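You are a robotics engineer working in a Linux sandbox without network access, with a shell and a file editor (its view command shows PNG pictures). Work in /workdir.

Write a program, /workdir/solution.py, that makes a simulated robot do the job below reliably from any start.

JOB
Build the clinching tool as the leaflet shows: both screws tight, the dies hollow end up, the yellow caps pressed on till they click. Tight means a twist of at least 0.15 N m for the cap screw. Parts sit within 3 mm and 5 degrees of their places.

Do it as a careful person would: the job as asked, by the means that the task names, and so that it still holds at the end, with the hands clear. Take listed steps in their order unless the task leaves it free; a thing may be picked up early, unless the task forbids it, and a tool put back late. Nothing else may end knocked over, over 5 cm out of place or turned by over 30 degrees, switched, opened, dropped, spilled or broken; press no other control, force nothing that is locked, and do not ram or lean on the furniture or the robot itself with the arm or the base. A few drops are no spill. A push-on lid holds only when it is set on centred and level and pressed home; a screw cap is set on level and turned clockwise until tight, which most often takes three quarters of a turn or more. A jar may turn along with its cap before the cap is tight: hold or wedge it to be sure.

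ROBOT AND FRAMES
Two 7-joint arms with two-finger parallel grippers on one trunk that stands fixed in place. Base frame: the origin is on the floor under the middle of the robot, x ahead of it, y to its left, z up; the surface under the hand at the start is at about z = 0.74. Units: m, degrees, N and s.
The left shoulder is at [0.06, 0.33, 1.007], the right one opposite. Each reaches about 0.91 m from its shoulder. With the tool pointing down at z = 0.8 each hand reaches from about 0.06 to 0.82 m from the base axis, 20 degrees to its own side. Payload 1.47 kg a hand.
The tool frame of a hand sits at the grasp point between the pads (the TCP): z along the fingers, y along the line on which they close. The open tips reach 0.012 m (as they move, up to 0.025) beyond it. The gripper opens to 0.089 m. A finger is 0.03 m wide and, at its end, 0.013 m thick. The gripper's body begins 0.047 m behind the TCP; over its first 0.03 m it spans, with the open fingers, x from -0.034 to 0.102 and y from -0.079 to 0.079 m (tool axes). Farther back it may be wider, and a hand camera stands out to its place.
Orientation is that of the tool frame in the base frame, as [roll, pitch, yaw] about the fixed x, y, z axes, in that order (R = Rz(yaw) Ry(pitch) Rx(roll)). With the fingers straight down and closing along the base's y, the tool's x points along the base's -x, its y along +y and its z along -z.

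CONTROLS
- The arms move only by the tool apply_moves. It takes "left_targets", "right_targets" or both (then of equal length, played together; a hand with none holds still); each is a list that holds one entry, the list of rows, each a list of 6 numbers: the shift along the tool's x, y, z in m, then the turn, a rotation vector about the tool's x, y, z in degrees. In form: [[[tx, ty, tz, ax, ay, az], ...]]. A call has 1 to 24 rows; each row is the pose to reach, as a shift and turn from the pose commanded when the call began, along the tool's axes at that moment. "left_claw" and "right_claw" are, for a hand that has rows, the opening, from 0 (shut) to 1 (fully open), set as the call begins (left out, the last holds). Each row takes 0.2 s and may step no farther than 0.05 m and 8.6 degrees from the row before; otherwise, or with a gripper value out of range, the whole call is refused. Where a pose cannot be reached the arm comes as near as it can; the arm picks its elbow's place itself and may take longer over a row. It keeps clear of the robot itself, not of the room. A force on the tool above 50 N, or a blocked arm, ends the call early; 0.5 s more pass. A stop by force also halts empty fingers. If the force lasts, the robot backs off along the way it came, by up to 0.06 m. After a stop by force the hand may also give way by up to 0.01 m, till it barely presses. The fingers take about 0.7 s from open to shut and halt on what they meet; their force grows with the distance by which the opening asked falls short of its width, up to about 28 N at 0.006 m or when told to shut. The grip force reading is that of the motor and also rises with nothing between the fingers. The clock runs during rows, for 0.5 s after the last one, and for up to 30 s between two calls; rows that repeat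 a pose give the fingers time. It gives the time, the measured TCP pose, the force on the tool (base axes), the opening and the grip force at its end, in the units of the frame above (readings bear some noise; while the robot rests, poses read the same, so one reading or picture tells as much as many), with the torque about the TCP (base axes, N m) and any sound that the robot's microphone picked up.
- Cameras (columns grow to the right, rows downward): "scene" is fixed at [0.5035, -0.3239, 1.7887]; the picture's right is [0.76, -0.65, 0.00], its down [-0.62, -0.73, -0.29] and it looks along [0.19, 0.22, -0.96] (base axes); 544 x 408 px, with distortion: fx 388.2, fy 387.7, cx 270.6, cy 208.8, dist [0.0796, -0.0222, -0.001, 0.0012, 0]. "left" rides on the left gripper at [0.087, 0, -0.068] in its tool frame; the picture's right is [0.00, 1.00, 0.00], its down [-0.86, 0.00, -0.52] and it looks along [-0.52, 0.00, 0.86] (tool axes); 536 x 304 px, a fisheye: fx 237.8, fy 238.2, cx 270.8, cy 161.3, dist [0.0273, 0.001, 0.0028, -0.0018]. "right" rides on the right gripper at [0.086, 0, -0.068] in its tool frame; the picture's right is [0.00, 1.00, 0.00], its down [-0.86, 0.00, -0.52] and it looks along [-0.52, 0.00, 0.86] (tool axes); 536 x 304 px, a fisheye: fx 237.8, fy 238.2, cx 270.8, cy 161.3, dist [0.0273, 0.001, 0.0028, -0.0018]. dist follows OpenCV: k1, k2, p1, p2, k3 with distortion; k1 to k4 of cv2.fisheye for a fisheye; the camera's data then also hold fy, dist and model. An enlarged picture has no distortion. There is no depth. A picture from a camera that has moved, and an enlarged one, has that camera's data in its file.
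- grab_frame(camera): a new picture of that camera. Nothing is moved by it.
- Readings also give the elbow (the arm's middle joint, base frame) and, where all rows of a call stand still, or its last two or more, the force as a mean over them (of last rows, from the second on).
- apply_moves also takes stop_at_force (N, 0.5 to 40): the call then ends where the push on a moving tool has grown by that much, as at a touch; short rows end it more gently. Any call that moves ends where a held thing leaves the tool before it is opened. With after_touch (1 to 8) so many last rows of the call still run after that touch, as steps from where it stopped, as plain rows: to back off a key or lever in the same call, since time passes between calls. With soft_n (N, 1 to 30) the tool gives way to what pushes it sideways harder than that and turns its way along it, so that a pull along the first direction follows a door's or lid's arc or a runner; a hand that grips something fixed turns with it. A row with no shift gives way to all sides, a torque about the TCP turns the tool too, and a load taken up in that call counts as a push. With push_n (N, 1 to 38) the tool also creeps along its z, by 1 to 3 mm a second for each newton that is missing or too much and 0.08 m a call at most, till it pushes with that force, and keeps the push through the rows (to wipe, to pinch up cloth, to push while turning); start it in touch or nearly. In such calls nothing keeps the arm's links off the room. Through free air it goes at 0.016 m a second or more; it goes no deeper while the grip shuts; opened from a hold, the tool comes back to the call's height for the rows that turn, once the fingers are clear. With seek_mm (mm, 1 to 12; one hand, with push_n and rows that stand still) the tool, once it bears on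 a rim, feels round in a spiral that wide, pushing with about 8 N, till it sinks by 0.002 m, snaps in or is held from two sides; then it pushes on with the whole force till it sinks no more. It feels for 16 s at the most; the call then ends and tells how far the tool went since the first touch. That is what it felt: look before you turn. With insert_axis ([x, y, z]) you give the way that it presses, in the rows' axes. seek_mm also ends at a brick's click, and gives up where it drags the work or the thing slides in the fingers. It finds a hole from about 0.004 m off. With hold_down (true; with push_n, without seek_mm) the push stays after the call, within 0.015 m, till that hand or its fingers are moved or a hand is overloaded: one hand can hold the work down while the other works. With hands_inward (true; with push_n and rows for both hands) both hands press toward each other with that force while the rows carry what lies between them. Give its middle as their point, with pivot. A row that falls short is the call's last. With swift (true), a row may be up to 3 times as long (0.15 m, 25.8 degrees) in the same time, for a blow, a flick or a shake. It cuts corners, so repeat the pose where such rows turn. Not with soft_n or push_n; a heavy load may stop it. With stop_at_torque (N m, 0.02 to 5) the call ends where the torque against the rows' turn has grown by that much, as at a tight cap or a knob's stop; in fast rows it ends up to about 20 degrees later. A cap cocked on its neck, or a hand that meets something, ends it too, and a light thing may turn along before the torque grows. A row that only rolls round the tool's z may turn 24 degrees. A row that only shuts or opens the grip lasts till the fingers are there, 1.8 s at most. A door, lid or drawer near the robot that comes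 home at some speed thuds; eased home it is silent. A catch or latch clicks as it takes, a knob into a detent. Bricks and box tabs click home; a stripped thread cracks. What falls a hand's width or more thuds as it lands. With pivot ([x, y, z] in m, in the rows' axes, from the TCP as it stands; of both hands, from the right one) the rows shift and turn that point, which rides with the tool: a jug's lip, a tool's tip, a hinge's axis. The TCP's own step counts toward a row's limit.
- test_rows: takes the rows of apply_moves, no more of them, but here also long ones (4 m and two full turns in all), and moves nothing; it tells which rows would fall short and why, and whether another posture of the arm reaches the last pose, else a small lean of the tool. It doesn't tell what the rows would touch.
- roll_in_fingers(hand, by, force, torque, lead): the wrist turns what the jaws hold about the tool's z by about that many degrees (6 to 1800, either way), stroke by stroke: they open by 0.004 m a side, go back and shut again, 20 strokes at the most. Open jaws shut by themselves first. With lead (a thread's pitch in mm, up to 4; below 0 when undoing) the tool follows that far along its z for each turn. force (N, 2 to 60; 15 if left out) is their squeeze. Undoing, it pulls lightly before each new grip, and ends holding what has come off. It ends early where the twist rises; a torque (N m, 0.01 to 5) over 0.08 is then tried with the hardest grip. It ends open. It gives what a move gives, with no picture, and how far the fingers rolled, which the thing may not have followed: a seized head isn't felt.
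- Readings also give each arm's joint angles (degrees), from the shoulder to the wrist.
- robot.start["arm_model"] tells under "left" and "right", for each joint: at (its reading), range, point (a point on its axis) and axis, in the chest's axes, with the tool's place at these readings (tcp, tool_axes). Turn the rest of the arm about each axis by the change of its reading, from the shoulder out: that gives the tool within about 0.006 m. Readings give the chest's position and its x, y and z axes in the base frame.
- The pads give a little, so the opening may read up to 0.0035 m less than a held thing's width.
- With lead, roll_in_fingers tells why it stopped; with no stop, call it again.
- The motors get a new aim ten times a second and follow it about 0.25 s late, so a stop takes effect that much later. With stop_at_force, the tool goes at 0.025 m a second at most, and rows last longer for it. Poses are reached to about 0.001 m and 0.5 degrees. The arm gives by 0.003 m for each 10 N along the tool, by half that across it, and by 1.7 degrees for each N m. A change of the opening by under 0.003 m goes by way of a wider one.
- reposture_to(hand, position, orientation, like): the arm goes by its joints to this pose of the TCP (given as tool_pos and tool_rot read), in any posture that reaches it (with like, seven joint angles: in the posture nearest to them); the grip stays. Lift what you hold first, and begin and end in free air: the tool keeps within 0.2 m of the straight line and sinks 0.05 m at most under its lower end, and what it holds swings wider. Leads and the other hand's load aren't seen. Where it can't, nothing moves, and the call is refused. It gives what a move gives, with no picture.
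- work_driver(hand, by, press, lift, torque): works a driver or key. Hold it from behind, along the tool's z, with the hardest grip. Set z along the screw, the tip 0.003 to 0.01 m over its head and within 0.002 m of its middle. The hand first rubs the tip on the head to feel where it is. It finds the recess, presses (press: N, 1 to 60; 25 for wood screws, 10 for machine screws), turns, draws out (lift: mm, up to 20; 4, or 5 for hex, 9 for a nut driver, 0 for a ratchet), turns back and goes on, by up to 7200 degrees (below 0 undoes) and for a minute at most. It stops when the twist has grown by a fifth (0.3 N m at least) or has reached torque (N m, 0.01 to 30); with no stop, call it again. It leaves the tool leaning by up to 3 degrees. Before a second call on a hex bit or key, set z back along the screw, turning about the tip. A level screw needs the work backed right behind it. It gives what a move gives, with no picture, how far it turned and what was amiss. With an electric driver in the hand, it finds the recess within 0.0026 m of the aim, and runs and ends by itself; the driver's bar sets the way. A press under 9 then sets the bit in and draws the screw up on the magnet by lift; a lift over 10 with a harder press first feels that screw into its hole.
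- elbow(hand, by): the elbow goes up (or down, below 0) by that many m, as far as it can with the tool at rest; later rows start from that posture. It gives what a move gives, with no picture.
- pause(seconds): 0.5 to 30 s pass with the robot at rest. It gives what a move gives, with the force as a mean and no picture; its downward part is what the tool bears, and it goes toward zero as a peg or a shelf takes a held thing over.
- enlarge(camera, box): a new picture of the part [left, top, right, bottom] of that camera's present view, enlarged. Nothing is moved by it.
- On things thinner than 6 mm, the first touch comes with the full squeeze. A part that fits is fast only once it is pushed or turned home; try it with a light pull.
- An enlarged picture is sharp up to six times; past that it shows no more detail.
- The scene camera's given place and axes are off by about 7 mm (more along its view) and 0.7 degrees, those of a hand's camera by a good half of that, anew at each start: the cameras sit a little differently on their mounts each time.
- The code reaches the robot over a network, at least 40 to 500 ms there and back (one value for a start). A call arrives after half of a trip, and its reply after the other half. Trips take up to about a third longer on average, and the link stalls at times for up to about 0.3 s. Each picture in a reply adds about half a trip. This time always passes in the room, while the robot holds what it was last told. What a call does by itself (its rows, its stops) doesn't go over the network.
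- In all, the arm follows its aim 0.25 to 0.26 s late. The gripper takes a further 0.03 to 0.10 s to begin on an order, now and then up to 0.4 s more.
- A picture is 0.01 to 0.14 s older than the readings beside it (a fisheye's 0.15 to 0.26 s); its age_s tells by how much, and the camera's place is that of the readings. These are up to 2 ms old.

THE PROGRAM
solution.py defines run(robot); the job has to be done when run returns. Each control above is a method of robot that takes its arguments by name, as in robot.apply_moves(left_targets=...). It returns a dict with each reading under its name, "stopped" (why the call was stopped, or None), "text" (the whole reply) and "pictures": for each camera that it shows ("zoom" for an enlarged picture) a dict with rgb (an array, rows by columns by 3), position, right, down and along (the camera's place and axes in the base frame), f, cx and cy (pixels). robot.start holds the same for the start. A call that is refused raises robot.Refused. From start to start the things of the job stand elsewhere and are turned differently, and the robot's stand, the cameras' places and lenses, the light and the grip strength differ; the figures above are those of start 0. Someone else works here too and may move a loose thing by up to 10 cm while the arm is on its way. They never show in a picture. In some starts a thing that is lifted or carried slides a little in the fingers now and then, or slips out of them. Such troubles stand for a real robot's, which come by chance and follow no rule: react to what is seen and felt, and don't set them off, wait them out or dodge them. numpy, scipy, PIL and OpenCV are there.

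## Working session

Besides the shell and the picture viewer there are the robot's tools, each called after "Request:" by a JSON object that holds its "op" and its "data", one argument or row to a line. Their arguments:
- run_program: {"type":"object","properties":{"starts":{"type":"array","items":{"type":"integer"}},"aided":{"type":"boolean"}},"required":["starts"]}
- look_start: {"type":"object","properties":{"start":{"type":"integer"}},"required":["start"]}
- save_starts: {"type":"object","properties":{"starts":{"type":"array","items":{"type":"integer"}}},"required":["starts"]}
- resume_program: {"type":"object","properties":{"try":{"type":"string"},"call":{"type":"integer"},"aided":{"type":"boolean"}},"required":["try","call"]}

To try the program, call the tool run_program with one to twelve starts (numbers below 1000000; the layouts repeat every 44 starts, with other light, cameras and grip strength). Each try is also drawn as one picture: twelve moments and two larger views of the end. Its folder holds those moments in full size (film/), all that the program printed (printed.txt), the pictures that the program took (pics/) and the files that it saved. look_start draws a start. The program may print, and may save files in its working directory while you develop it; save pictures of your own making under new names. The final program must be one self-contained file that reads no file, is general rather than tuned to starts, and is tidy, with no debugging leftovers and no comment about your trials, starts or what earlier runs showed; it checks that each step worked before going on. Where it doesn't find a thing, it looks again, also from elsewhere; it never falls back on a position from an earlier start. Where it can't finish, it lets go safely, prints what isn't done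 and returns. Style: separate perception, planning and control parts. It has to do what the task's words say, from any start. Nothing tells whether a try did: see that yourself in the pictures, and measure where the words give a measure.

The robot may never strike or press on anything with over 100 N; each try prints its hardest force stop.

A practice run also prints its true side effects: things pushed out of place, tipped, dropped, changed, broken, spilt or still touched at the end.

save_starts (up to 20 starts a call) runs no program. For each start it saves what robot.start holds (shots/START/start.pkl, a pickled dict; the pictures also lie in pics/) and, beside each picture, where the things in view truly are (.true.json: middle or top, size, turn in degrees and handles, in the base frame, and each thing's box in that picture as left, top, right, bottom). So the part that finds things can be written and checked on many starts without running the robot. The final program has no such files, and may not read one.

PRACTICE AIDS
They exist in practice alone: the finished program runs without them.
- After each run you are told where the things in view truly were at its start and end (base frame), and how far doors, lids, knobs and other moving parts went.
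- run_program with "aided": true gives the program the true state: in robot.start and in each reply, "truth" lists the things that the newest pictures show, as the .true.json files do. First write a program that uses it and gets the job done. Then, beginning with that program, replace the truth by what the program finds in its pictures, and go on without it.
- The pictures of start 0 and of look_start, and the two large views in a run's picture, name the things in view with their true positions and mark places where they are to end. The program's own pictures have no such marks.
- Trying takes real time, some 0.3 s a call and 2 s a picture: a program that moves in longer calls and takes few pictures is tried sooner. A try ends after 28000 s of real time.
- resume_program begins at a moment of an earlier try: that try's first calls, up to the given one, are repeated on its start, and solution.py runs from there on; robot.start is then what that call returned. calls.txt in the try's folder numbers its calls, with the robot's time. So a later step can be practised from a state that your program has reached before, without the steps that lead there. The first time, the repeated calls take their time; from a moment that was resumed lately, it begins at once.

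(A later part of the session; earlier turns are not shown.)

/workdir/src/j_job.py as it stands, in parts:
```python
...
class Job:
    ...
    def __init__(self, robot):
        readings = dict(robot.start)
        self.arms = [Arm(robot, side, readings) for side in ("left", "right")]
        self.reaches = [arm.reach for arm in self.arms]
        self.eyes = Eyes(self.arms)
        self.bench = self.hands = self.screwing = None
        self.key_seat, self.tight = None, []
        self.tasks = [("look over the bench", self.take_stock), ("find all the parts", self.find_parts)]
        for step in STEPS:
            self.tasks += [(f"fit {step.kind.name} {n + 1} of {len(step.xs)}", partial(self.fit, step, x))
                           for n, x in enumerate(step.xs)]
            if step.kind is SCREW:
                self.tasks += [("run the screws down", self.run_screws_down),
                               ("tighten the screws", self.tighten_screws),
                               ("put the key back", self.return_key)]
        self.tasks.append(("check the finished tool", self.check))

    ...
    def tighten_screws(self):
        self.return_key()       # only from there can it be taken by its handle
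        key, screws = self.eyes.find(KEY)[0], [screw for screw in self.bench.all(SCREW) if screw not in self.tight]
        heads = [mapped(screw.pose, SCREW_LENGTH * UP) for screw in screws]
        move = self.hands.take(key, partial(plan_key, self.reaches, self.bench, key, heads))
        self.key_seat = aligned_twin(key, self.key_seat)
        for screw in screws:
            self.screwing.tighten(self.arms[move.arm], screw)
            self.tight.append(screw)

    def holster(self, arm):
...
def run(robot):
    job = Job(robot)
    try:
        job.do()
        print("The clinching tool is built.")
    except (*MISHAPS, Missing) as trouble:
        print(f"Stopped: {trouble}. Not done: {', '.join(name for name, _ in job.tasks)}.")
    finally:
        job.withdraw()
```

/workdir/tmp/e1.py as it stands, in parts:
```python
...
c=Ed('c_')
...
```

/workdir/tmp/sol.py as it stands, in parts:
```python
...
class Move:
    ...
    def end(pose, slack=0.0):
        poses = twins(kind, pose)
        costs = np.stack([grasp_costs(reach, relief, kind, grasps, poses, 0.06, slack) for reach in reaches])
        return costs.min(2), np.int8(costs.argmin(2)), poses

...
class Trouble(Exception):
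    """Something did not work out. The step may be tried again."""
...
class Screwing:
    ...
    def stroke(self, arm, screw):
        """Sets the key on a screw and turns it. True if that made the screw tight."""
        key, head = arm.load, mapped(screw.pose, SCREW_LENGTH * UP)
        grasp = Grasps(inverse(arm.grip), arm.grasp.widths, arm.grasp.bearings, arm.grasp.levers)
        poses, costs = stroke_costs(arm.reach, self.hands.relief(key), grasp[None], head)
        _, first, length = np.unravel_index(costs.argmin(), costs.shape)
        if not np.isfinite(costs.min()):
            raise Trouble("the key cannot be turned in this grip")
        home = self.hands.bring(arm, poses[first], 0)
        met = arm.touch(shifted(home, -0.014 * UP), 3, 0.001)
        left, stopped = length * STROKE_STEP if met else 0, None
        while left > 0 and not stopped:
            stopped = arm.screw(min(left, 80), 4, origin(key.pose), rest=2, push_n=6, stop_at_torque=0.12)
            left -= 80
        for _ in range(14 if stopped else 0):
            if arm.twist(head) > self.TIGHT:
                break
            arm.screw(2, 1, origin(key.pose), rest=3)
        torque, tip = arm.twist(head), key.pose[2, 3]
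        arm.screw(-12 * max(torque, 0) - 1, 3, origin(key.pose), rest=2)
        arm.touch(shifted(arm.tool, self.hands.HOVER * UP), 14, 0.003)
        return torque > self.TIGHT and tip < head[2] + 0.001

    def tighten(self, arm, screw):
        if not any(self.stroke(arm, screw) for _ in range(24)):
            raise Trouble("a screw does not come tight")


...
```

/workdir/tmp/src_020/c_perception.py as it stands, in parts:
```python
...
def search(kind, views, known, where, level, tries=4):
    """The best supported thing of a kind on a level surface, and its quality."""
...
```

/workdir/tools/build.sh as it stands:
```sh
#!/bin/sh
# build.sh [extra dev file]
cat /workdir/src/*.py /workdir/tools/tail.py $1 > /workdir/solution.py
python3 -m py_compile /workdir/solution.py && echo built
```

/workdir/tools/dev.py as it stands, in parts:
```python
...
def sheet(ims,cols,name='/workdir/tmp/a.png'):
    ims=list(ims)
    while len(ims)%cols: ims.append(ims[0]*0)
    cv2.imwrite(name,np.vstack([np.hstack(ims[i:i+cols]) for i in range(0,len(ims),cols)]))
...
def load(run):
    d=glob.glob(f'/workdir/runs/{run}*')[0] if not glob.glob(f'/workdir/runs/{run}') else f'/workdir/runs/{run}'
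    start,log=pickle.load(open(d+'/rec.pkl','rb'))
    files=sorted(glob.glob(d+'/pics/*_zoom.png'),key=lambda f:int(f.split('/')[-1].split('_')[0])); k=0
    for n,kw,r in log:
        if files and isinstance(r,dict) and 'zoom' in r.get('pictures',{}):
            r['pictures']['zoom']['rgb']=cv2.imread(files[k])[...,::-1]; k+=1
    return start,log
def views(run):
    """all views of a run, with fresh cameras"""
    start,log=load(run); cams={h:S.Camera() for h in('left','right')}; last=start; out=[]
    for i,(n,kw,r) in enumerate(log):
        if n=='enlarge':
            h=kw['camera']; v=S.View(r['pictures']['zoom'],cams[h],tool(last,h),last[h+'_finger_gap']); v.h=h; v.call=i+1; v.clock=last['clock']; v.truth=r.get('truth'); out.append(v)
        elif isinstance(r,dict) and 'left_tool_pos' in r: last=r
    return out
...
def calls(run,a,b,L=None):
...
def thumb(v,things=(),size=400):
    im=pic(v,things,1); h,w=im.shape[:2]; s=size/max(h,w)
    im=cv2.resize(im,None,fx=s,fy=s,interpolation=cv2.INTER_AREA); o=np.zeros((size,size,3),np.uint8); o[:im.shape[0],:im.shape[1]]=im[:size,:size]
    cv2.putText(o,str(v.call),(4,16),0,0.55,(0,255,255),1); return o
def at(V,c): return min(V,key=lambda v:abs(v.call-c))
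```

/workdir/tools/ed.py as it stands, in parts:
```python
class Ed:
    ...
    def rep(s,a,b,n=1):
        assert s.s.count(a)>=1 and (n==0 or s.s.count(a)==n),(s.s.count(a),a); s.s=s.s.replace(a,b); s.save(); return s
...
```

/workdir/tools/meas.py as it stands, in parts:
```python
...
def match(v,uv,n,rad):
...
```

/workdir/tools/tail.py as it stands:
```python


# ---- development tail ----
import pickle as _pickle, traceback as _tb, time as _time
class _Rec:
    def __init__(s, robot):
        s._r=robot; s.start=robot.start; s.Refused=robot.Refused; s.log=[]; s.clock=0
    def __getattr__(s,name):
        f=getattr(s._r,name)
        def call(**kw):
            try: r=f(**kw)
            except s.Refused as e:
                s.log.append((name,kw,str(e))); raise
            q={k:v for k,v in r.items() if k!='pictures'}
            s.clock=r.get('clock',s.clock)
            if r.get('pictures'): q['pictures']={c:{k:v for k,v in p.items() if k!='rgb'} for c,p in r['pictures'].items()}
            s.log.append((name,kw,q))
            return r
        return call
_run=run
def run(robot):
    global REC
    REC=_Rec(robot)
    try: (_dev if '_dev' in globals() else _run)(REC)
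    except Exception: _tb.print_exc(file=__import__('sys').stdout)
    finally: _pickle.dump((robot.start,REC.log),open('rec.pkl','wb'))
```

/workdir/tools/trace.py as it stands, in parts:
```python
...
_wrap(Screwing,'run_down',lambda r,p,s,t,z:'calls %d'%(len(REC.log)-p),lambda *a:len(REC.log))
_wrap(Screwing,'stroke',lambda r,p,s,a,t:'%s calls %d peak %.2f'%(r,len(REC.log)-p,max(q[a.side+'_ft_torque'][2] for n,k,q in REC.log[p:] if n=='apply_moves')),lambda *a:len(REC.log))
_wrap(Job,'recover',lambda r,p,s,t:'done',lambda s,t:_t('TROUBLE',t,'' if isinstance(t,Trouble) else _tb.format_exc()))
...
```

```bash
cd /workdir; cp -r src tmp/src_030; cat tools/ed.py; python3 - <<'E'
exec(open('/workdir/tools/ed.py').read())
e=Ed('i_')
e.rep('''"""Sets the key on a screw and turns it. True if that made the screw tight."""''','''"""Sets the key on a screw and turns it. Returns the twist that the screw bore at the end."""''')
e.rep('''        return torque > self.TIGHT and tip < head[2] + 0.001
''','''        return torque if tip < head[2] + 0.001 else 0.0
''')
e.rep('''        if not any(self.stroke(arm, screw) for _ in range(24)):
            raise Trouble("a screw does not come tight")
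''','''        """Returns the twist that was reached."""
        for _ in range(24):
            if (twist := self.stroke(arm, screw)) > self.TIGHT:
                return twist
        raise Trouble("a screw does not come tight")
''')
e=Ed('j_')
e.rep('''        self.key_seat, self.tight = None, []
''','''        self.key_seat = None
        self.tight = {}             # the twist that each tightened screw has borne
''')
e.rep('''            self.screwing.tighten(self.arms[move.arm], screw)
            self.tight.append(screw)
''','''            self.tight[screw] = self.screwing.tighten(self.arms[move.arm], screw)
''')
e.rep('''        print("The clinching tool is built.")
''','''        print(f"The clinching tool is built, with both screws at {min(job.tight.values()):.2f} N m or more.")
''')
E
diff -r src tmp/src_030
sed -i "s/'%s calls %d peak %.2f'%(r,len/'%s calls %d peak %.2f'%(r>0.33,len/" tools/trace.py; grep -n "stroke" tools/trace.py; tools/build.sh tools/trace.py
```

```text
class Ed:
    def __init__(s,name):
        import glob; s.p=glob.glob(f'/workdir/src/{name}*')[0]; s.s=open(s.p).read()
    def rep(s,a,b,n=1):
        assert s.s.count(a)>=1 and (n==0 or s.s.count(a)==n),(s.s.count(a),a); s.s=s.s.replace(a,b); s.save(); return s
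    def cut(s,a,b,new):
        i=s.s.index(a); j=len(s.s) if b is None else s.s.index(b,i+1); s.s=s.s[:i]+new+s.s[j:]; s.save(); return s
    def save(s): open(s.p,'w').write(s.s)
diff -r src/i_screws.py tmp/src_030/i_screws.py
48c48
<         """Sets the key on a screw and turns it. Returns the twist that the screw bore at the end."""
---
>         """Sets the key on a screw and turns it. True if that made the screw tight."""
68c68
<         return torque if tip < head[2] + 0.001 else 0.0
---
>         return torque > self.TIGHT and tip < head[2] + 0.001
71,75c71,72
<         """Returns the twist that was reached."""
<         for _ in range(24):
<             if (twist := self.stroke(arm, screw)) > self.TIGHT:
<                 return twist
<         raise Trouble("a screw does not come tight")
---
>         if not any(self.stroke(arm, screw) for _ in range(24)):
>             raise Trouble("a screw does not come tight")
diff -r src/j_job.py tmp/src_030/j_job.py
13,14c13
<         self.key_seat = None
<         self.tight = {}             # the twist that each tightened screw has borne
---
>         self.key_seat, self.tight = None, []
170c169,170
<             self.tight[screw] = self.screwing.tighten(self.arms[move.arm], screw)
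---
>             self.screwing.tighten(self.arms[move.arm], screw)
>             self.tight.append(screw)
202c202
<         print(f"The clinching tool is built, with both screws at {min(job.tight.values()):.2f} N m or more.")
---
>         print("The clinching tool is built.")
32:_wrap(Screwing,'stroke',lambda r,p,s,a,t:'%s calls %d peak %.2f'%(r>0.33,len(REC.log)-p,max(q[a.side+'_ft_torque'][2] for n,k,q in REC.log[p:] if n=='apply_moves')),lambda *a:len(REC.log))
built
```

Request:
{"op": "run_program", "data": {
  "starts": [90,94,98,99,103,106,108,109]
}}

```text
start 90: the program ran to its end; ended at 1499 s after 830 calls; force stops 0; side effects: none; picture: runs/031_start90/film.png
truly, at the start (base frame, m): die block middle [0.742, 0.144, 0.749], turned 66.0 degrees; clinch die middle [0.478, 0.127, 0.755], turned -79.0 degrees; guide pillar middle [0.47, 0.332, 0.792], turned -138.0 degrees; die spring middle [0.445, -0.066, 0.762], turned -10.0 degrees; clinch die middle [0.885, 0.371, 0.755], turned -98.0 degrees; guide pillar middle [0.556, 0.236, 0.792], turned 135.0 degrees; die spring middle [0.477, -0.19, 0.762], turned -19.0 degrees; punch plate middle [0.75, -0.257, 0.782], turned 95.0 degrees; cap screw middle [0.769, 0.253, 0.756], turned -7.0 degrees; stop cap middle [0.758, 0.032, 0.75], turned -34.0 degrees; cap screw middle [0.783, 0.323, 0.756], turned -88.0 degrees; stop cap middle [0.736, -0.072, 0.75], turned -151.0 degrees; t-handle hex key middle [0.59, -0.332, 0.811], turned -90.0 degrees
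truly, at the end (base frame, m): die block middle [0.62, 0.05, 0.774], turned -90.0 degrees; clinch die middle [0.62, 0.036, 0.78], turned -125.0 degrees; guide pillar middle [0.62, 0.134, 0.797], turned -169.0 degrees; die spring middle [0.621, -0.034, 0.792], turned -45.0 degrees; clinch die middle [0.619, 0.064, 0.78], turned -99.0 degrees; guide pillar middle [0.62, -0.034, 0.797], turned 109.0 degrees; die spring middle [0.621, 0.135, 0.792], turned -14.0 degrees; punch plate middle [0.621, 0.05, 0.83], turned 90.0 degrees; cap screw middle [0.62, 0.01, 0.775], turned -36.0 degrees; stop cap middle [0.62, 0.134, 0.844], turned -28.0 degrees; cap screw middle [0.62, 0.09, 0.775], turned -144.0 degrees; stop cap middle [0.62, -0.034, 0.844], turned -140.0 degrees; t-handle hex key middle [0.59, -0.331, 0.811], turned -90.0 degrees
Trying to fit die 2 of 2: the die is not in its seat.
Trying to fit spring 1 of 2: the spring is not home.
The clinching tool is built, with both screws at 0.33 N m or more.

start 94: the program ran to its end; ended at 1062 s after 615 calls; force stops 0; side effects: none; picture: runs/031_start94/film.png
truly, at the start (base frame, m): die block middle [0.286, 0.523, 0.749], turned 167.0 degrees; clinch die middle [0.582, 0.477, 0.755], turned -117.0 degrees; guide pillar middle [0.447, 0.496, 0.792], turned -61.0 degrees; die spring middle [0.263, 0.179, 0.762], turned -89.0 degrees; clinch die middle [0.613, 0.38, 0.755], turned -121.0 degrees; guide pillar middle [0.655, 0.599, 0.792], turned -149.0 degrees; die spring middle [0.505, -0.021, 0.762], turned 163.0 degrees; punch plate middle [0.554, 0.19, 0.77], turned -109.0 degrees; cap screw middle [0.66, 0.417, 0.756], turned 131.0 degrees; stop cap middle [0.365, -0.041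, 0.75], turned -166.0 degrees; cap screw middle [0.31, 0.195, 0.756], turned 63.0 degrees; stop cap middle [0.287, -0.026, 0.75], turned -59.0 degrees; t-handle hex key middle [0.39, -0.232, 0.811], turned -90.0 degrees; leaflet middle [0.799, 0.179, 0.873], turned -88.0 degrees
truly, at the end (base frame, m): die block middle [0.42, 0.149, 0.774], turned 90.0 degrees; clinch die middle [0.42, 0.163, 0.78], turned 124.0 degrees; guide pillar middle [0.42, 0.066, 0.797], turned -117.0 degrees; die spring middle [0.421, 0.234, 0.792], turned -94.0 degrees; clinch die middle [0.42, 0.135, 0.78], turned 131.0 degrees; guide pillar middle [0.42, 0.234, 0.797], turned -176.0 degrees; die spring middle [0.419, 0.066, 0.792], turned -165.0 degrees; punch plate middle [0.42, 0.15, 0.83], turned -90.0 degrees; cap screw middle [0.42, 0.19, 0.775], turned 57.0 degrees; stop cap middle [0.42, 0.234, 0.844], turned -102.0 degrees; cap screw middle [0.42, 0.11, 0.775], turned 19.0 degrees; stop cap middle [0.42, 0.066, 0.844], turned -30.0 degrees; t-handle hex key middle [0.39, -0.229, 0.811], turned -90.0 degrees
Trying to fit yellow cap 1 of 2: the yellow cap could not be gripped.
The clinching tool is built, with both screws at 0.35 N m or more.

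start 98: the program ran to its end; ended at 943 s after 580 calls; force stops 0; side effects: none; picture: runs/031_start98/film.png
truly, at the start (base frame, m): die block middle [0.381, 0.3, 0.749], turned 164.0 degrees; clinch die middle [0.52, 0.572, 0.755], turned 150.0 degrees; guide pillar middle [0.35, 0.449, 0.792], turned 173.0 degrees; die spring middle [0.293, -0.099, 0.762], turned 49.0 degrees; clinch die middle [0.48, 0.407, 0.755], turned -141.0 degrees; guide pillar middle [0.357, 0.369, 0.792], turned 77.0 degrees; die spring middle [0.464, -0.128, 0.762], turned -74.0 degrees; punch plate middle [0.611, 0.13, 0.77], turned -88.0 degrees; cap screw middle [0.395, 0.433, 0.756], turned 140.0 degrees; stop cap middle [0.326, 0.114, 0.75], turned -130.0 degrees; cap screw middle [0.535, 0.208, 0.756], turned 169.0 degrees; stop cap middle [0.307, 0.002, 0.75], turned 28.0 degrees; t-handle hex key middle [0.44, -0.282, 0.811], turned -90.0 degrees; leaflet middle [0.762, 0.036, 0.873], turned -91.0 degrees
truly, at the end (base frame, m): die block middle [0.47, 0.1, 0.774], turned 90.0 degrees; clinch die middle [0.47, 0.114, 0.78], turned 27.0 degrees; guide pillar middle [0.47, 0.184, 0.797], turned 118.0 degrees; die spring middle [0.47, 0.185, 0.792], turned 116.0 degrees; clinch die middle [0.47, 0.086, 0.78], turned 127.0 degrees; guide pillar middle [0.47, 0.016, 0.797], turned 53.0 degrees; die spring middle [0.471, 0.016, 0.792], turned -44.0 degrees; punch plate middle [0.47, 0.1, 0.83], turned -90.0 degrees; cap screw middle [0.47, 0.14, 0.775], turned 85.0 degrees; stop cap middle [0.47, 0.184, 0.844], turned -107.0 degrees; cap screw middle [0.47, 0.06, 0.775], turned 129.0 degrees; stop cap middle [0.47, 0.016, 0.844], turned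 47.0 degrees; t-handle hex key middle [0.441, -0.28, 0.811], turned -90.0 degrees
The clinching tool is built, with both screws at 0.33 N m or more.

start 99: the program ran to its end; ended at 1144 s after 660 calls; force stops 0; side effects: none; picture: runs/031_start99/film.png
truly, at the start (base frame, m): die block middle [0.653, 0.198, 0.749], turned -68.0 degrees; clinch die middle [0.358, 0.226, 0.755], turned 169.0 degrees; guide pillar middle [0.301, 0.186, 0.792], turned 114.0 degrees; die spring middle [0.349, -0.144, 0.762], turned -14.0 degrees; clinch die middle [0.458, 0.261, 0.755], turned -8.0 degrees; guide pillar middle [0.534, 0.52, 0.792], turned 22.0 degrees; die spring middle [0.622, 0.041, 0.762], turned 83.0 degrees; punch plate middle [0.633, -0.313, 0.77], turned 170.0 degrees; cap screw middle [0.646, 0.425, 0.756], turned -78.0 degrees; stop cap middle [0.346, -0.305, 0.75], turned -141.0 degrees; cap screw middle [0.576, 0.176, 0.76], turned -170.0 degrees; stop cap middle [0.641, -0.092, 0.75], turned -172.0 degrees; t-handle hex key middle [0.44, -0.382, 0.811], turned -90.0 degrees; leaflet middle [0.84, 0.047, 0.873], turned -96.0 degrees
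truly, at the end (base frame, m): die block middle [0.47, 0.0, 0.774], turned -90.0 degrees; clinch die middle [0.47, 0.015, 0.78], turned 150.0 degrees; guide pillar middle [0.47, -0.084, 0.797], turned 87.0 degrees; die spring middle [0.47, -0.084, 0.792], turned -13.0 degrees; clinch die middle [0.47, -0.014, 0.78], turned -79.0 degrees; guide pillar middle [0.47, 0.084, 0.797], turned -32.0 degrees; die spring middle [0.47, 0.083, 0.792], turned 61.0 degrees; punch plate middle [0.469, 0.0, 0.83], turned 90.0 degrees; cap screw middle [0.47, 0.04, 0.775], turned -129.0 degrees; stop cap middle [0.47, 0.084, 0.844], turned -108.0 degrees; cap screw middle [0.47, -0.04, 0.775], turned 148.0 degrees; stop cap middle [0.47, -0.084, 0.844], turned 167.0 degrees; t-handle hex key middle [0.439, -0.382, 0.811], turned -90.0 degrees
Trying to put the key back: the hex key is not clearly in its holder.
Trying to fit die 1 of 2: the die could not be gripped.
The clinching tool is built, with both screws at 0.36 N m or more.

start 103: the program ran to its end; ended at 1313 s after 674 calls; force stops 0; side effects: none; picture: runs/031_start103/film.png
truly, at the start (base frame, m): die block middle [0.698, 0.452, 0.749], turned -123.0 degrees; clinch die middle [0.297, 0.598, 0.755], turned 27.0 degrees; guide pillar middle [0.307, 0.5, 0.792], turned -7.0 degrees; die spring middle [0.514, 0.151, 0.762], turned -156.0 degrees; clinch die middle [0.584, 0.271, 0.755], turned -104.0 degrees; guide pillar middle [0.425, 0.357, 0.792], turned -42.0 degrees; die spring middle [0.463, -0.04, 0.762], turned 123.0 degrees; punch plate middle [0.596, 0.097, 0.77], turned -87.0 degrees; cap screw middle [0.522, 0.254, 0.756], turned -107.0 degrees; stop cap middle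 [0.286, -0.218, 0.75], turned 79.0 degrees; cap screw middle [0.331, 0.164, 0.756], turned -25.0 degrees; stop cap middle [0.601, -0.098, 0.75], turned 111.0 degrees; t-handle hex key middle [0.39, -0.232, 0.811], turned -90.0 degrees; leaflet middle [0.787, 0.062, 0.873], turned -89.0 degrees
truly, at the end (base frame, m): die block middle [0.42, 0.15, 0.774], turned 90.0 degrees; clinch die middle [0.42, 0.164, 0.78], turned -126.0 degrees; guide pillar middle [0.42, 0.234, 0.797], turned -35.0 degrees; die spring middle [0.42, 0.234, 0.792], turned -123.0 degrees; clinch die middle [0.42, 0.136, 0.78], turned 166.0 degrees; guide pillar middle [0.42, 0.066, 0.797], turned -65.0 degrees; die spring middle [0.42, 0.066, 0.792], turned 147.0 degrees; punch plate middle [0.42, 0.15, 0.83], turned -90.0 degrees; cap screw middle [0.42, 0.19, 0.775], turned -163.0 degrees; stop cap middle [0.42, 0.234, 0.844], turned -141.0 degrees; cap screw middle [0.42, 0.11, 0.775], turned -56.0 degrees; stop cap middle [0.42, 0.066, 0.844], turned 151.0 degrees; t-handle hex key middle [0.391, -0.23, 0.811], turned -90.0 degrees
The clinching tool is built, with both screws at 0.39 N m or more.

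start 106: the program ran to its end; ended at 1046 s after 622 calls; force stops 0; side effects: none; picture: runs/031_start106/film.png
truly, at the start (base frame, m): die block middle [0.283, 0.091, 0.749], turned 11.0 degrees; clinch die middle [0.241, 0.25, 0.755], turned 133.0 degrees; guide pillar middle [0.364, 0.3, 0.792], turned 68.0 degrees; die spring middle [0.4, -0.246, 0.762], turned 48.0 degrees; clinch die middle [0.344, 0.22, 0.755], turned 138.0 degrees; guide pillar middle [0.432, 0.381, 0.792], turned 49.0 degrees; die spring middle [0.283, -0.028, 0.762], turned -61.0 degrees; punch plate middle [0.463, -0.172, 0.76], turned -179.0 degrees; cap screw middle [0.49, 0.302, 0.756], turned -95.0 degrees; stop cap middle [0.59, -0.189, 0.75], turned -9.0 degrees; cap screw middle [0.487, -0.053, 0.756], turned 39.0 degrees; stop cap middle [0.284, -0.249, 0.75], turned 42.0 degrees; t-handle hex key middle [0.39, -0.382, 0.811], turned -90.0 degrees
truly, at the end (base frame, m): die block middle [0.42, 0.0, 0.774], turned 90.0 degrees; clinch die middle [0.421, 0.014, 0.78], turned 141.0 degrees; guide pillar middle [0.42, -0.084, 0.797], turned 18.0 degrees; die spring middle [0.42, 0.083, 0.792], turned 81.0 degrees; clinch die middle [0.421, -0.015, 0.78], turned 125.0 degrees; guide pillar middle [0.42, 0.084, 0.797], turned -2.0 degrees; die spring middle [0.42, -0.085, 0.792], turned -61.0 degrees; punch plate middle [0.421, 0.0, 0.83], turned -90.0 degrees; cap screw middle [0.42, 0.04, 0.775], turned -170.0 degrees; stop cap middle [0.42, -0.084, 0.844], turned 16.0 degrees; cap screw middle [0.42, -0.04, 0.775], turned 53.0 degrees; stop cap middle [0.42, 0.084, 0.844], turned 79.0 degrees; t-handle hex key middle [0.391, -0.381,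 0.811], turned -90.0 degrees
Trying to put the key back: the hex key is not clearly in its holder.
The clinching tool is built, with both screws at 0.38 N m or more.

start 108: the program ran to its end; ended at 1004 s after 596 calls; force stops 0; side effects: none; picture: runs/031_start108/film.png
truly, at the start (base frame, m): die block middle [0.297, 0.385, 0.749], turned -97.0 degrees; clinch die middle [0.265, 0.233, 0.755], turned 31.0 degrees; guide pillar middle [0.38, 0.522, 0.792], turned -170.0 degrees; die spring middle [0.338, -0.071, 0.762], turned 76.0 degrees; clinch die middle [0.623, 0.493, 0.755], turned 76.0 degrees; guide pillar middle [0.429, 0.351, 0.792], turned 122.0 degrees; die spring middle [0.265, -0.162, 0.762], turned -127.0 degrees; punch plate middle [0.577, 0.038, 0.77], turned 51.0 degrees; cap screw middle [0.654, 0.403, 0.756], turned -157.0 degrees; stop cap middle [0.314, 0.206, 0.75], turned 144.0 degrees; cap screw middle [0.406, 0.464, 0.756], turned -166.0 degrees; stop cap middle [0.693, -0.091, 0.75], turned -34.0 degrees; t-handle hex key middle [0.39, -0.232, 0.811], turned -90.0 degrees; leaflet middle [0.796, 0.17, 0.873], turned -91.0 degrees
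truly, at the end (base frame, m): die block middle [0.42, 0.149, 0.774], turned 90.0 degrees; clinch die middle [0.42, 0.135, 0.78], turned 65.0 degrees; guide pillar middle [0.42, 0.234, 0.797], turned 131.0 degrees; die spring middle [0.42, 0.067, 0.792], turned 105.0 degrees; clinch die middle [0.42, 0.163, 0.78], turned -26.0 degrees; guide pillar middle [0.42, 0.066, 0.797], turned 85.0 degrees; die spring middle [0.42, 0.234, 0.792], turned -74.0 degrees; punch plate middle [0.42, 0.151, 0.83], turned 90.0 degrees; cap screw middle [0.42, 0.19, 0.775], turned 144.0 degrees; stop cap middle [0.42, 0.066, 0.844], turned 61.0 degrees; cap screw middle [0.42, 0.11, 0.775], turned 92.0 degrees; stop cap middle [0.42, 0.234, 0.844], turned -75.0 degrees; t-handle hex key middle [0.391, -0.231, 0.811], turned -90.0 degrees
The clinching tool is built, with both screws at 0.40 N m or more.

start 109: the program ran to its end; ended at 1151 s after 678 calls; force stops 0; side effects: none; picture: runs/031_start109/film.png
truly, at the start (base frame, m): die block middle [0.287, 0.158, 0.749], turned 72.0 degrees; clinch die middle [0.391, 0.33, 0.755], turned 123.0 degrees; guide pillar middle [0.542, -0.016, 0.792], turned -56.0 degrees; die spring middle [0.259, -0.202, 0.762], turned -95.0 degrees; clinch die middle [0.377, 0.152, 0.755], turned 88.0 degrees; guide pillar middle [0.593, 0.061, 0.792], turned -109.0 degrees; die spring middle [0.294, -0.065, 0.762], turned -142.0 degrees; punch plate middle [0.494, -0.211, 0.779], turned -99.0 degrees; cap screw middle [0.368, 0.268, 0.756], turned -173.0 degrees; stop cap middle [0.604, -0.129, 0.75], turned -136.0 degrees; cap screw middle [0.428, 0.183, 0.756], turned -178.0 degrees; stop cap middle [0.334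, -0.221, 0.75], turned -35.0 degrees; t-handle hex key middle [0.39, -0.432, 0.811], turned -90.0 degrees
truly, at the end (base frame, m): die block middle [0.42, -0.05, 0.774], turned 90.0 degrees; clinch die middle [0.421, -0.037, 0.78], turned 10.0 degrees; guide pillar middle [0.42, -0.134, 0.797], turned -47.0 degrees; die spring middle [0.42, 0.035, 0.792], turned -93.0 degrees; clinch die middle [0.42, -0.064, 0.78], turned 39.0 degrees; guide pillar middle [0.42, 0.034, 0.797], turned -100.0 degrees; die spring middle [0.42, -0.133, 0.792], turned -137.0 degrees; punch plate middle [0.42, -0.05, 0.83], turned -90.0 degrees; cap screw middle [0.42, -0.01, 0.775], turned 155.0 degrees; stop cap middle [0.42, 0.034, 0.844], turned -90.0 degrees; cap screw middle [0.42, -0.09, 0.775], turned 126.0 degrees; stop cap middle [0.42, -0.134, 0.844], turned -16.0 degrees; t-handle hex key middle [0.391, -0.431, 0.811], turned -90.0 degrees
Trying to put the key back: the hex key is not clearly in its holder.
Trying to fit die 2 of 2: the die could not be gripped.
The clinching tool is built, with both screws at 0.33 N m or more.
```

```bash
cd /workdir; python3 tools/verify.py 031; for s in 90 94 99 106 109; do echo == $s; grep -B6 -A4 TROUBLE runs/031_start$s/trace.txt | cut -c1-150; done
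```

```text
031_start103 peaks ['0.39', '0.43'] snaps 2 heard ['snap'] maxF 8
031_start106 peaks ['0.44', '0.38'] snaps 2 heard ['snap'] maxF 7
031_start108 peaks ['0.40', '0.47'] snaps 2 heard ['snap'] maxF 9
031_start109 peaks ['0.36', '0.33'] snaps 2 heard ['snap'] maxF 10
031_start90 peaks ['0.31', '0.43'] snaps 2 heard ['snap'] maxF 7
031_start94 peaks ['0.35', '0.43'] snaps 2 heard ['snap'] maxF 11
031_start98 peaks ['0.36', '0.33'] snaps 2 heard ['snap'] maxF 8
031_start99 peaks ['0.36', '0.41'] snaps 2 heard ['snap'] maxF 11
== 90
 435   788 plan_move die L c7.2 seat w16 b5 lean40/40 spin-15/-53 [14.0s]
 440   808 track die True q0.87 d(-0.1 0.1 -0.0)mm (0.0 0.0 0.0)deg 
 448   824 fit_in_hand q0.91 d(1.0 -0.3 0.6)mm (-0.1 2.8 0.1)deg 
 460   843 lower short 7.0 calls 9 F[0.9 0.1 1.2]  
 464   848 find_on_seat die q0.46 d(0.5 -0.0 25.9)mm (-0.1 -179.8 0.0)deg 
 478   868 find_on_seat die none 
 478   868 TROUBLE the die is not in its seat 
 478   868 recover done 
 493   892 find_on_seat die q0.45 d(0.1 0.3 21.6)mm (-0.1 -179.9 0.2)deg 
 493   892 discover die [0.6243 0.0585 0.7908] T54 q0.73 [4.0s]
 493   892 plan_move die R c10.0 stage[0.49 0.02] T12 w16 b5 lean24/18 spin-89/7 [13.9s]
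--
 600  1098 track spring True q0.76 d(0.1 -0.0 0.9)mm (-0.3 0.2 -0.0)deg 
 607  1112 fit_in_hand q0.73 d(-1.5 -0.2 0.1)mm (0.4 -3.0 0.1)deg 
 609  1114 fit_in_hand q0.67 d(-0.5 0.0 -0.2)mm (0.0 -1.0 0.0)deg 
 614  1126 lower short -0.3 calls 4 F[-2.51 -1.01  3.85]  
 618  1132 find_on_seat spring q0.72 d(0.0 0.3 -3.9)mm (0.1 -0.0 0.0)deg 
 632  1152 find_on_seat spring q0.78 d(0.6 0.2 -2.6)mm (0.2 0.1 0.0)deg 
 632  1152 TROUBLE the spring is not home 
 636  1162 recover done 
 636  1162 plan_move spring R c0.7 seat w31 b20 lean0/0 spin-28/-28 
 641  1171 track spring True q0.62 d(-1.1 -0.0 -2.4)mm (-0.2 -0.1 -0.0)deg 
 648  1187 fit_in_hand q0.60 d(-1.9 0.1 -3.6)mm (-0.3 -4.1 -0.1)deg 
== 94
 518   903 track punch plate True q0.90 d(0.0 0.0 -0.0)mm (0.0 -0.0 0.0)deg 
 525   915 fit_in_hand q0.87 d(0.0 0.1 0.1)mm (-0.3 -0.0 0.0)deg 
 529   923 lower short -0.2 calls 3 F[-1.89  1.8   2.72]  
 533   928 find_on_seat punch plate q0.88 d(0.1 0.2 -0.8)mm (-0.1 0.0 0.1)deg 
 533   928 plan_move yellow cap L c0.9 seat w26 b13 lean0/0 spin-20/6 
 538   935 track yellow cap True q0.95 d(0.2 0.1 0.0)mm (0.0 0.0 -0.0)deg 
 543   944 TROUBLE the yellow cap could not be gripped 
 543   944 recover done 
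 557   968 find_on_seat yellow cap none 
 557   968 discover yellow cap [ 0.4082 -0.115   0.7497] T0 q0.88 
 557   968 plan_move yellow cap L c0.9 seat w26 b13 lean0/0 spin-2/6 
== 99
 343   607 stroke True calls 11 peak 0.36 
 345   610 fit_in_hand q0.67 d(0.1 0.4 -0.0)mm (-0.1 0.1 -0.1)deg 
 356   629 stroke True calls 13 peak 0.41 
 359   638 fit_in_hand q0.60 d(1.0 -0.5 -0.1)mm (0.1 0.5 -0.0)deg 
 367   652 lower short -0.6 calls 3 F[-0.82  0.53  3.15]  
 371   657 track hex key False q0.34 d(0.0 0.0 0.0)mm (0.0 0.0 0.0)deg 
 371   657 TROUBLE the hex key is not clearly in its holder 
 371   657 recover done 
 385   676 discover hex key [ 0.4395 -0.3824  0.8105] T2 q0.71 
 385   676 plan_move die R c2.2 seat w16 b6 lean0/0 spin-5/22 
 390   688 track die True q0.74 d(-0.1 -0.0 -0.0)mm (-0.0 0.0 0.0)deg 
 397   699 TROUBLE the die could not be gripped 
 397   699 recover done 
 413   723 find_on_seat die none 
 413   723 discover die [0.2949 0.2502 0.755 ] T0 q0.87 
 413   723 plan_move die L c2.2 seat w16 b6 lean0/0 spin-9/-50 
== 106
 322   546 stroke True calls 14 peak 0.44 
 324   550 fit_in_hand q0.68 d(-0.1 0.3 -0.3)mm (-0.1 -0.0 -0.2)deg 
 335   569 stroke True calls 13 peak 0.38 
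 338   578 fit_in_hand q0.63 d(0.6 0.4 -0.3)mm (-0.2 0.3 0.2)deg 
 342   587 lower short -1.2 calls 3 F[-0.43 -0.34  2.62]  
 346   591 track hex key False q0.06 d(0.0 0.0 0.0)mm (0.0 0.0 0.0)deg 
 346   591 TROUBLE the hex key is not clearly in its holder 
 346   591 recover done 
 360   609 discover hex key [ 0.3931 -0.3819  0.8092] T1 q0.78 
 360   609 plan_move die L c2.3 seat w16 b6 lean0/0 spin-57/-46 
 369   626 track die True q0.87 d(-0.2 0.7 -0.0)mm (0.0 0.0 -0.0)deg 
== 109
 365   632 stroke True calls 11 peak 0.36 
 367   636 fit_in_hand q0.69 d(0.8 -0.6 -0.0)mm (0.3 0.4 -0.1)deg 
 378   656 stroke True calls 13 peak 0.33 
 381   665 fit_in_hand q0.71 d(0.6 -0.2 0.1)mm (0.0 0.3 0.1)deg 
 387   676 lower short -1.9 calls 3 F[-1.3   0.64  7.09]  
 391   682 track hex key False q0.03 d(0.0 0.0 0.0)mm (0.0 0.0 0.0)deg 
 391   682 TROUBLE the hex key is not clearly in its holder 
 391   682 recover done 
 405   702 discover hex key [ 0.3927 -0.4309  0.8092] T1 q0.80 
 405   702 plan_move die L c2.2 seat w16 b6 lean0/0 spin-13/-42 
 412   716 track die True q0.85 d(0.2 -0.1 -0.0)mm (-0.0 0.0 -0.0)deg 
 419   729 fit_in_hand q0.77 d(-0.4 -0.1 -0.6)mm (-0.0 -0.6 0.0)deg 
 424   737 lower short 0.5 calls 3 F[-2.91  2.52  8.02]  
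 428   742 find_on_seat die q0.88 d(-0.0 0.0 0.9)mm (-0.0 0.0 -0.0)deg 
 428   742 plan_move die L c2.2 seat w16 b6 lean0/0 spin-2/-45 
 433   748 track die True q0.81 d(0.0 0.0 -0.0)mm (-0.0 0.0 -0.0)deg 
 441   761 TROUBLE the die could not be gripped 
 441   761 recover done 
 455   782 find_on_seat die none 
 455   782 discover die [0.4051 0.4234 0.755 ] T0 q0.92 
 455   782 plan_move die L c2.2 seat w16 b6 lean0/0 spin8/-45 
```

View /workdir/tmp/a.png

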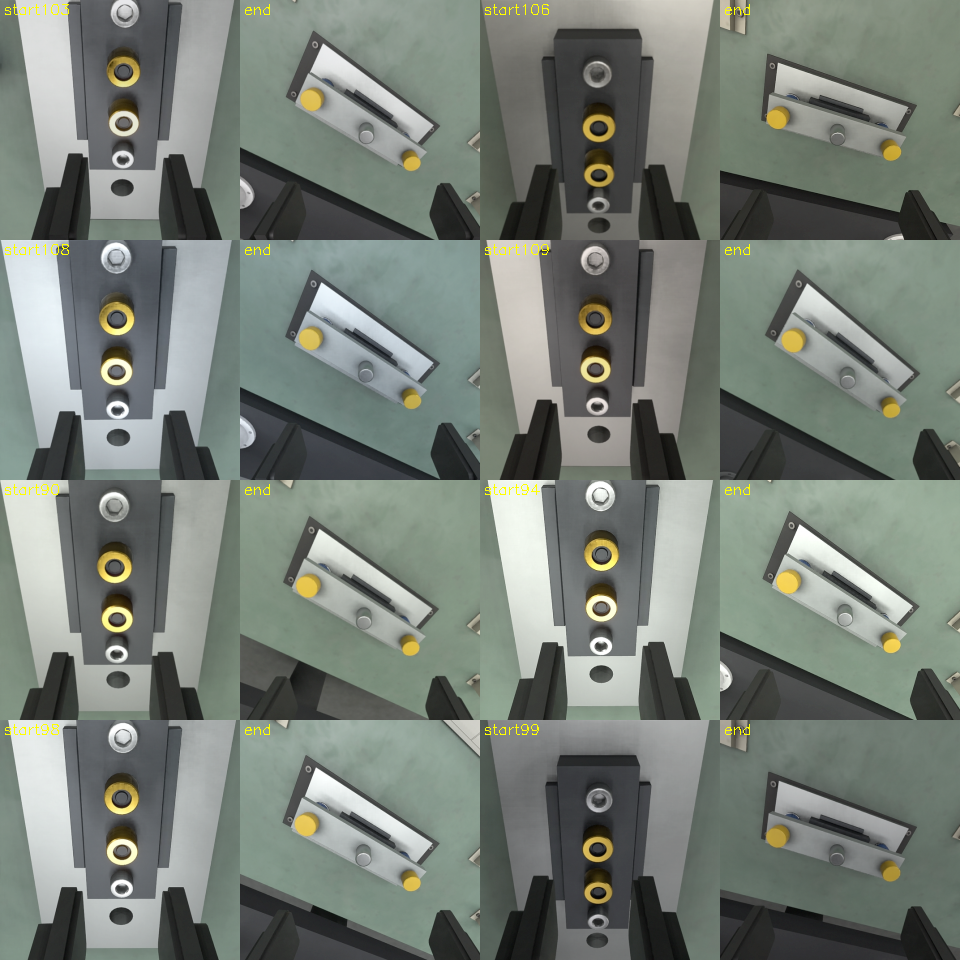

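```bash
cd /workdir; python3 - <<'E'
exec(open('/workdir/tools/dev.py').read())
calls('031_start90',441,464)
V=views('031_start90')
sheet([thumb(at(V,c),(),320) for c in (440,448,464,470,474,478)],3)
E
python3 - <<'E'
import glob,re
for f in sorted(glob.glob('/workdir/runs/02[5689]*/trace.txt')+glob.glob('/workdir/runs/03*/trace.txt')):
    L=open(f).read().splitlines()
    for i,l in enumerate(L):
        m=re.search(r'plan_move (die|pillar|yellow cap) \w c([\d.]+) seat w(\d+) b(\d+) lean(\d+)/(\d+)',l)
        if m and int(m[6])>=30:
            out=[]
            for k in L[i+1:i+9]:
                if 'plan_move' in k: break
                if 'lower' in k: out.append(' '.join(k.split()[3:7]))
                if 'TROUBLE' in k: out.append(k[11:60])
            print(f.split('/')[-2],m[1],'c',m[2],'b',m[4],'lean',m[5],m[6],out)
E
```

```text
441 810 l app 2 0.8810 0.3709 0.8247 F-0.2 -0.6 0.5 Tz0.01 g27.6/0   
442 812 l app 10 0.8837 0.3711 0.7886 F1.0 0.4 0.9 Tz0.01 g27.6/0 force=5  
443 814 l app 2 0.8822 0.3714 0.7891 F-0.6 0.2 -0.9 Tz-0.03 g27.6/0   
444 815 l app 3 0.8823 0.3715 0.7895 F0.7 0.0 1.3 Tz0.01 g16.1/28 claw=0.0  
445 817 l app 5 0.8820 0.3714 0.8016 F0.1 -0.2 -0.2 Tz0.00 g16.1/27 force=14  
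446 822 l app 21 0.6605 0.0944 0.8499 F0.2 0.4 -0.2 Tz0.02 g16.1/28   
447 824 l app 7 0.6194 0.0662 0.8487 F0.1 -0.7 -0.8 Tz-0.01 g16.1/28   
448 enlarge {}
449 826 l app 4 0.6186 0.0679 0.8361 F1.4 0.3 0.1 Tz0.01 g16.1/28   
450 827 l app 2 0.6185 0.0679 0.8361 F0.3 0.5 0.1 Tz0.00 g16.1/28   
451 828 l app 2 0.6190 0.0668 0.8370 F0.8 0.2 -1.0 Tz0.01 g16.1/28   
452 830 l app 11 0.6193 0.0674 0.8322 F-0.1 -0.1 0.1 Tz0.03 g16.1/27 force=4 the force on the tool changed by as much 
453 831 l app 3 0.6192 0.0671 0.8321 F-0.4 0.0 0.3 Tz0.04 g16.1/27   
454 833 l app 9 0.6204 0.0622 0.8296 F0.4 0.6 -0.5 Tz0.02 g16.1/28 force=12 the force on the tool changed by as much 
455 835 l app 3 0.6219 0.0629 0.8294 F0.7 0.1 -0.5 Tz0.01 g16.1/28   
456 836 l app 8 0.6229 0.0581 0.8243 F0.0 -0.7 -0.5 Tz-0.02 g16.1/28 force=12 the force on the tool changed by as much 
457 838 l app 3 0.6231 0.0583 0.8245 F-0.1 -0.6 -0.7 Tz0.00 g16.1/28   
458 840 l app 7 0.6239 0.0565 0.8216 F0.7 0.4 1.5 Tz0.00 g16.1/28 force=12 the force on the tool changed by as much 
459 841 l app 3 0.6239 0.0565 0.8216 F-0.6 0.1 1.1 Tz0.03 g16.1/28   
460 843 l app 6 0.6239 0.0563 0.8214 F0.9 0.1 1.2 Tz-0.02 g15.6/28 force=12 the force on the tool changed by as much 
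461 844 l app 3 0.6240 0.0563 0.8214 F0.1 0.3 0.6 Tz-0.02 g15.6/28   
462 846 l app 3 0.6240 0.0563 0.8214 F0.2 0.5 0.2 Tz0.01 g28.2/0 claw=0.31  
463 848 l app 6 0.6243 0.0548 0.8748 F-0.1 -0.6 0.4 Tz0.02 g28.2/0   
464 enlarge {}
025_start14 yellow cap c 8.2 b 7 lean 50 40 ['short -0.0 calls 3']
026_start46 yellow cap c 7.1 b 11 lean 40 50 []
026_start46 yellow cap c 6.9 b 12 lean 40 50 []
026_start46 yellow cap c 6.6 b 12 lean 40 50 []
026_start46 yellow cap c 5.9 b 12 lean 40 50 []
026_start46 yellow cap c 5.9 b 12 lean 40 50 []
026_start46 die c 7.1 b 5 lean 40 40 []
026_start50 yellow cap c 5.8 b 12 lean 40 50 []
026_start50 yellow cap c 5.8 b 12 lean 40 50 []
026_start55 yellow cap c 6.4 b 12 lean 40 50 []
026_start55 yellow cap c 5.9 b 12 lean 40 50 []
026_start55 yellow cap c 7.3 b 11 lean 40 50 []
026_start55 yellow cap c 6.6 b 12 lean 40 50 []
026_start62 yellow cap c 6.7 b 12 lean 40 50 []
026_start62 yellow cap c 6.5 b 11 lean 40 50 []
026_start62 yellow cap c 6.6 b 11 lean 40 50 []
028_start22 yellow cap c 7.5 b 8 lean 38 50 ['short 0.3 calls 3']
029_start48 pillar c 7.2 b 12 lean 46 50 ['short 0.0 calls 3']
029_start56 pillar c 3.8 b 30 lean 33 40 ['short -0.2 calls 3']
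029_start57 pillar c 6.7 b 12 lean 46 50 ['short -0.2 calls 3']
030_start53 pillar c 6.7 b 12 lean 46 50 ['short 0.1 calls 3']
031_start90 die c 7.2 b 5 lean 40 40 ['short 7.0 calls 9', 'TROUBLE the die is not in its seat ']
```

View /workdir/tmp/a.png

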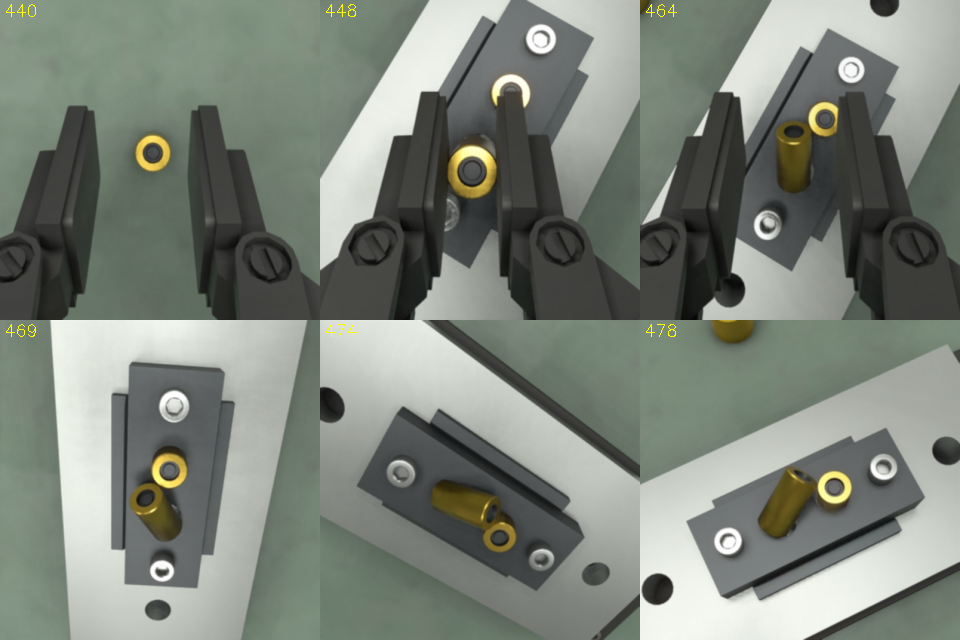

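```bash
cd /workdir; cat > tmp/wander.py <<'E'
import glob,re,pickle,numpy as np
out=[]
for f in sorted(glob.glob('/workdir/runs/02[5689]*/trace.txt')+glob.glob('/workdir/runs/03*/trace.txt')):
    d=f[:-10]
    try: start,log=pickle.load(open(d+'/rec.pkl','rb'))
    except Exception as e: continue
    kind=''
    for l in open(f):
        m=re.search(r'plan_(?:move|key) ([a-z ]+) [LR] ',l)
        if m: kind=m[1]
        m=re.match(r'\s*(\d+)\s+\d+ lower short ([-\d.]+) calls (\d+)',l)
        if m:
            e,n=int(m[1]),int(m[3]); h='left' if 'left_targets' in log[e-1][1] else 'right'
            P=np.array([r[h+'_tool_pos'] for _,k,r in log[e-n-2:e] if isinstance(r,dict) and h+'_tool_pos' in r][-n-1:])
            out.append((np.linalg.norm((P-P[0])[:,:2],axis=1).max()*1000,kind,float(m[2]),n,d.split('/')[-1],e))
out.sort(reverse=True)
print(len(out))
for o in out[:25]: print('%.1f'%o[0],*o[1:])
print('shorts'); 
for o in sorted(out,key=lambda o:-o[2])[:25]: print('%.1f'%o[0],*o[1:])
E
python3 tmp/wander.py
```

```text
555
11.6 die 7.0 9 031_start90 460
3.5 spring -1.0 5 030_start53 629
2.5 die 18.0 3 030_start63 389
2.5 hex key -1.8 3 031_start90 405
2.2 spring 0.1 4 029_start52 495
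2.2 die 0.4 3 031_start99 467
2.1 spring -0.6 4 029_start47 567
2.0 spring 0.1 4 031_start108 505
2.0 hex key 44.7 3 028_start23 372
1.9 die 16.9 3 030_start44 633
1.9 yellow cap -0.1 3 025_start19 769
1.9 yellow cap 0.6 3 029_start51 649
1.8 yellow cap 0.4 3 030_start63 614
1.8 spring 0.3 4 029_start47 522
1.7 spring -0.1 4 029_start48 663
1.7 spring 0.2 4 025_start1 645
1.7 spring 0.2 4 025_start11 480
1.7 cap screw -0.8 3 031_start90 213
1.7 spring 64.6 5 025_start19 672
1.7 spring -0.3 4 030_start53 657
1.7 spring 0.5 4 031_start98 452
1.7 spring -0.5 4 028_start20 487
1.7 hex key -0.6 3 030_start61 355
1.6 spring 0.2 4 031_start94 471
1.6 hex key 0.0 3 028_start23 378
shorts
0.8 spring 77.7 3 031_start90 658
1.1 spring 66.1 5 025_start19 663
1.7 spring 64.6 5 025_start19 672
0.3 spring 59.4 3 030_start53 623
0.8 spring 58.8 3 030_start53 614
0.6 spring 58.4 3 025_start19 676
0.7 spring 53.5 3 025_start19 683
1.3 hex key 45.4 3 029_start51 373
1.5 hex key 45.1 3 029_start51 388
1.6 hex key 44.9 3 029_start51 398
0.2 hex key 44.9 3 030_start66 330
2.0 hex key 44.7 3 028_start23 372
1.4 hex key 43.5 3 029_start51 366
1.1 die 18.3 3 025_start19 453
2.5 die 18.0 3 030_start63 389
1.2 pillar 17.4 3 028_start26 412
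0.4 die 17.4 3 028_start27 470
0.3 die 17.4 3 028_start27 478
1.3 die 17.1 3 025_start19 461
1.9 die 16.9 3 030_start44 633
0.2 die 16.8 3 029_start48 488
1.3 die 15.5 3 025_start16 417
1.3 die 15.4 3 025_start16 426
11.6 die 7.0 9 031_start90 460
0.6 hex key 5.6 3 025_start9 822
```

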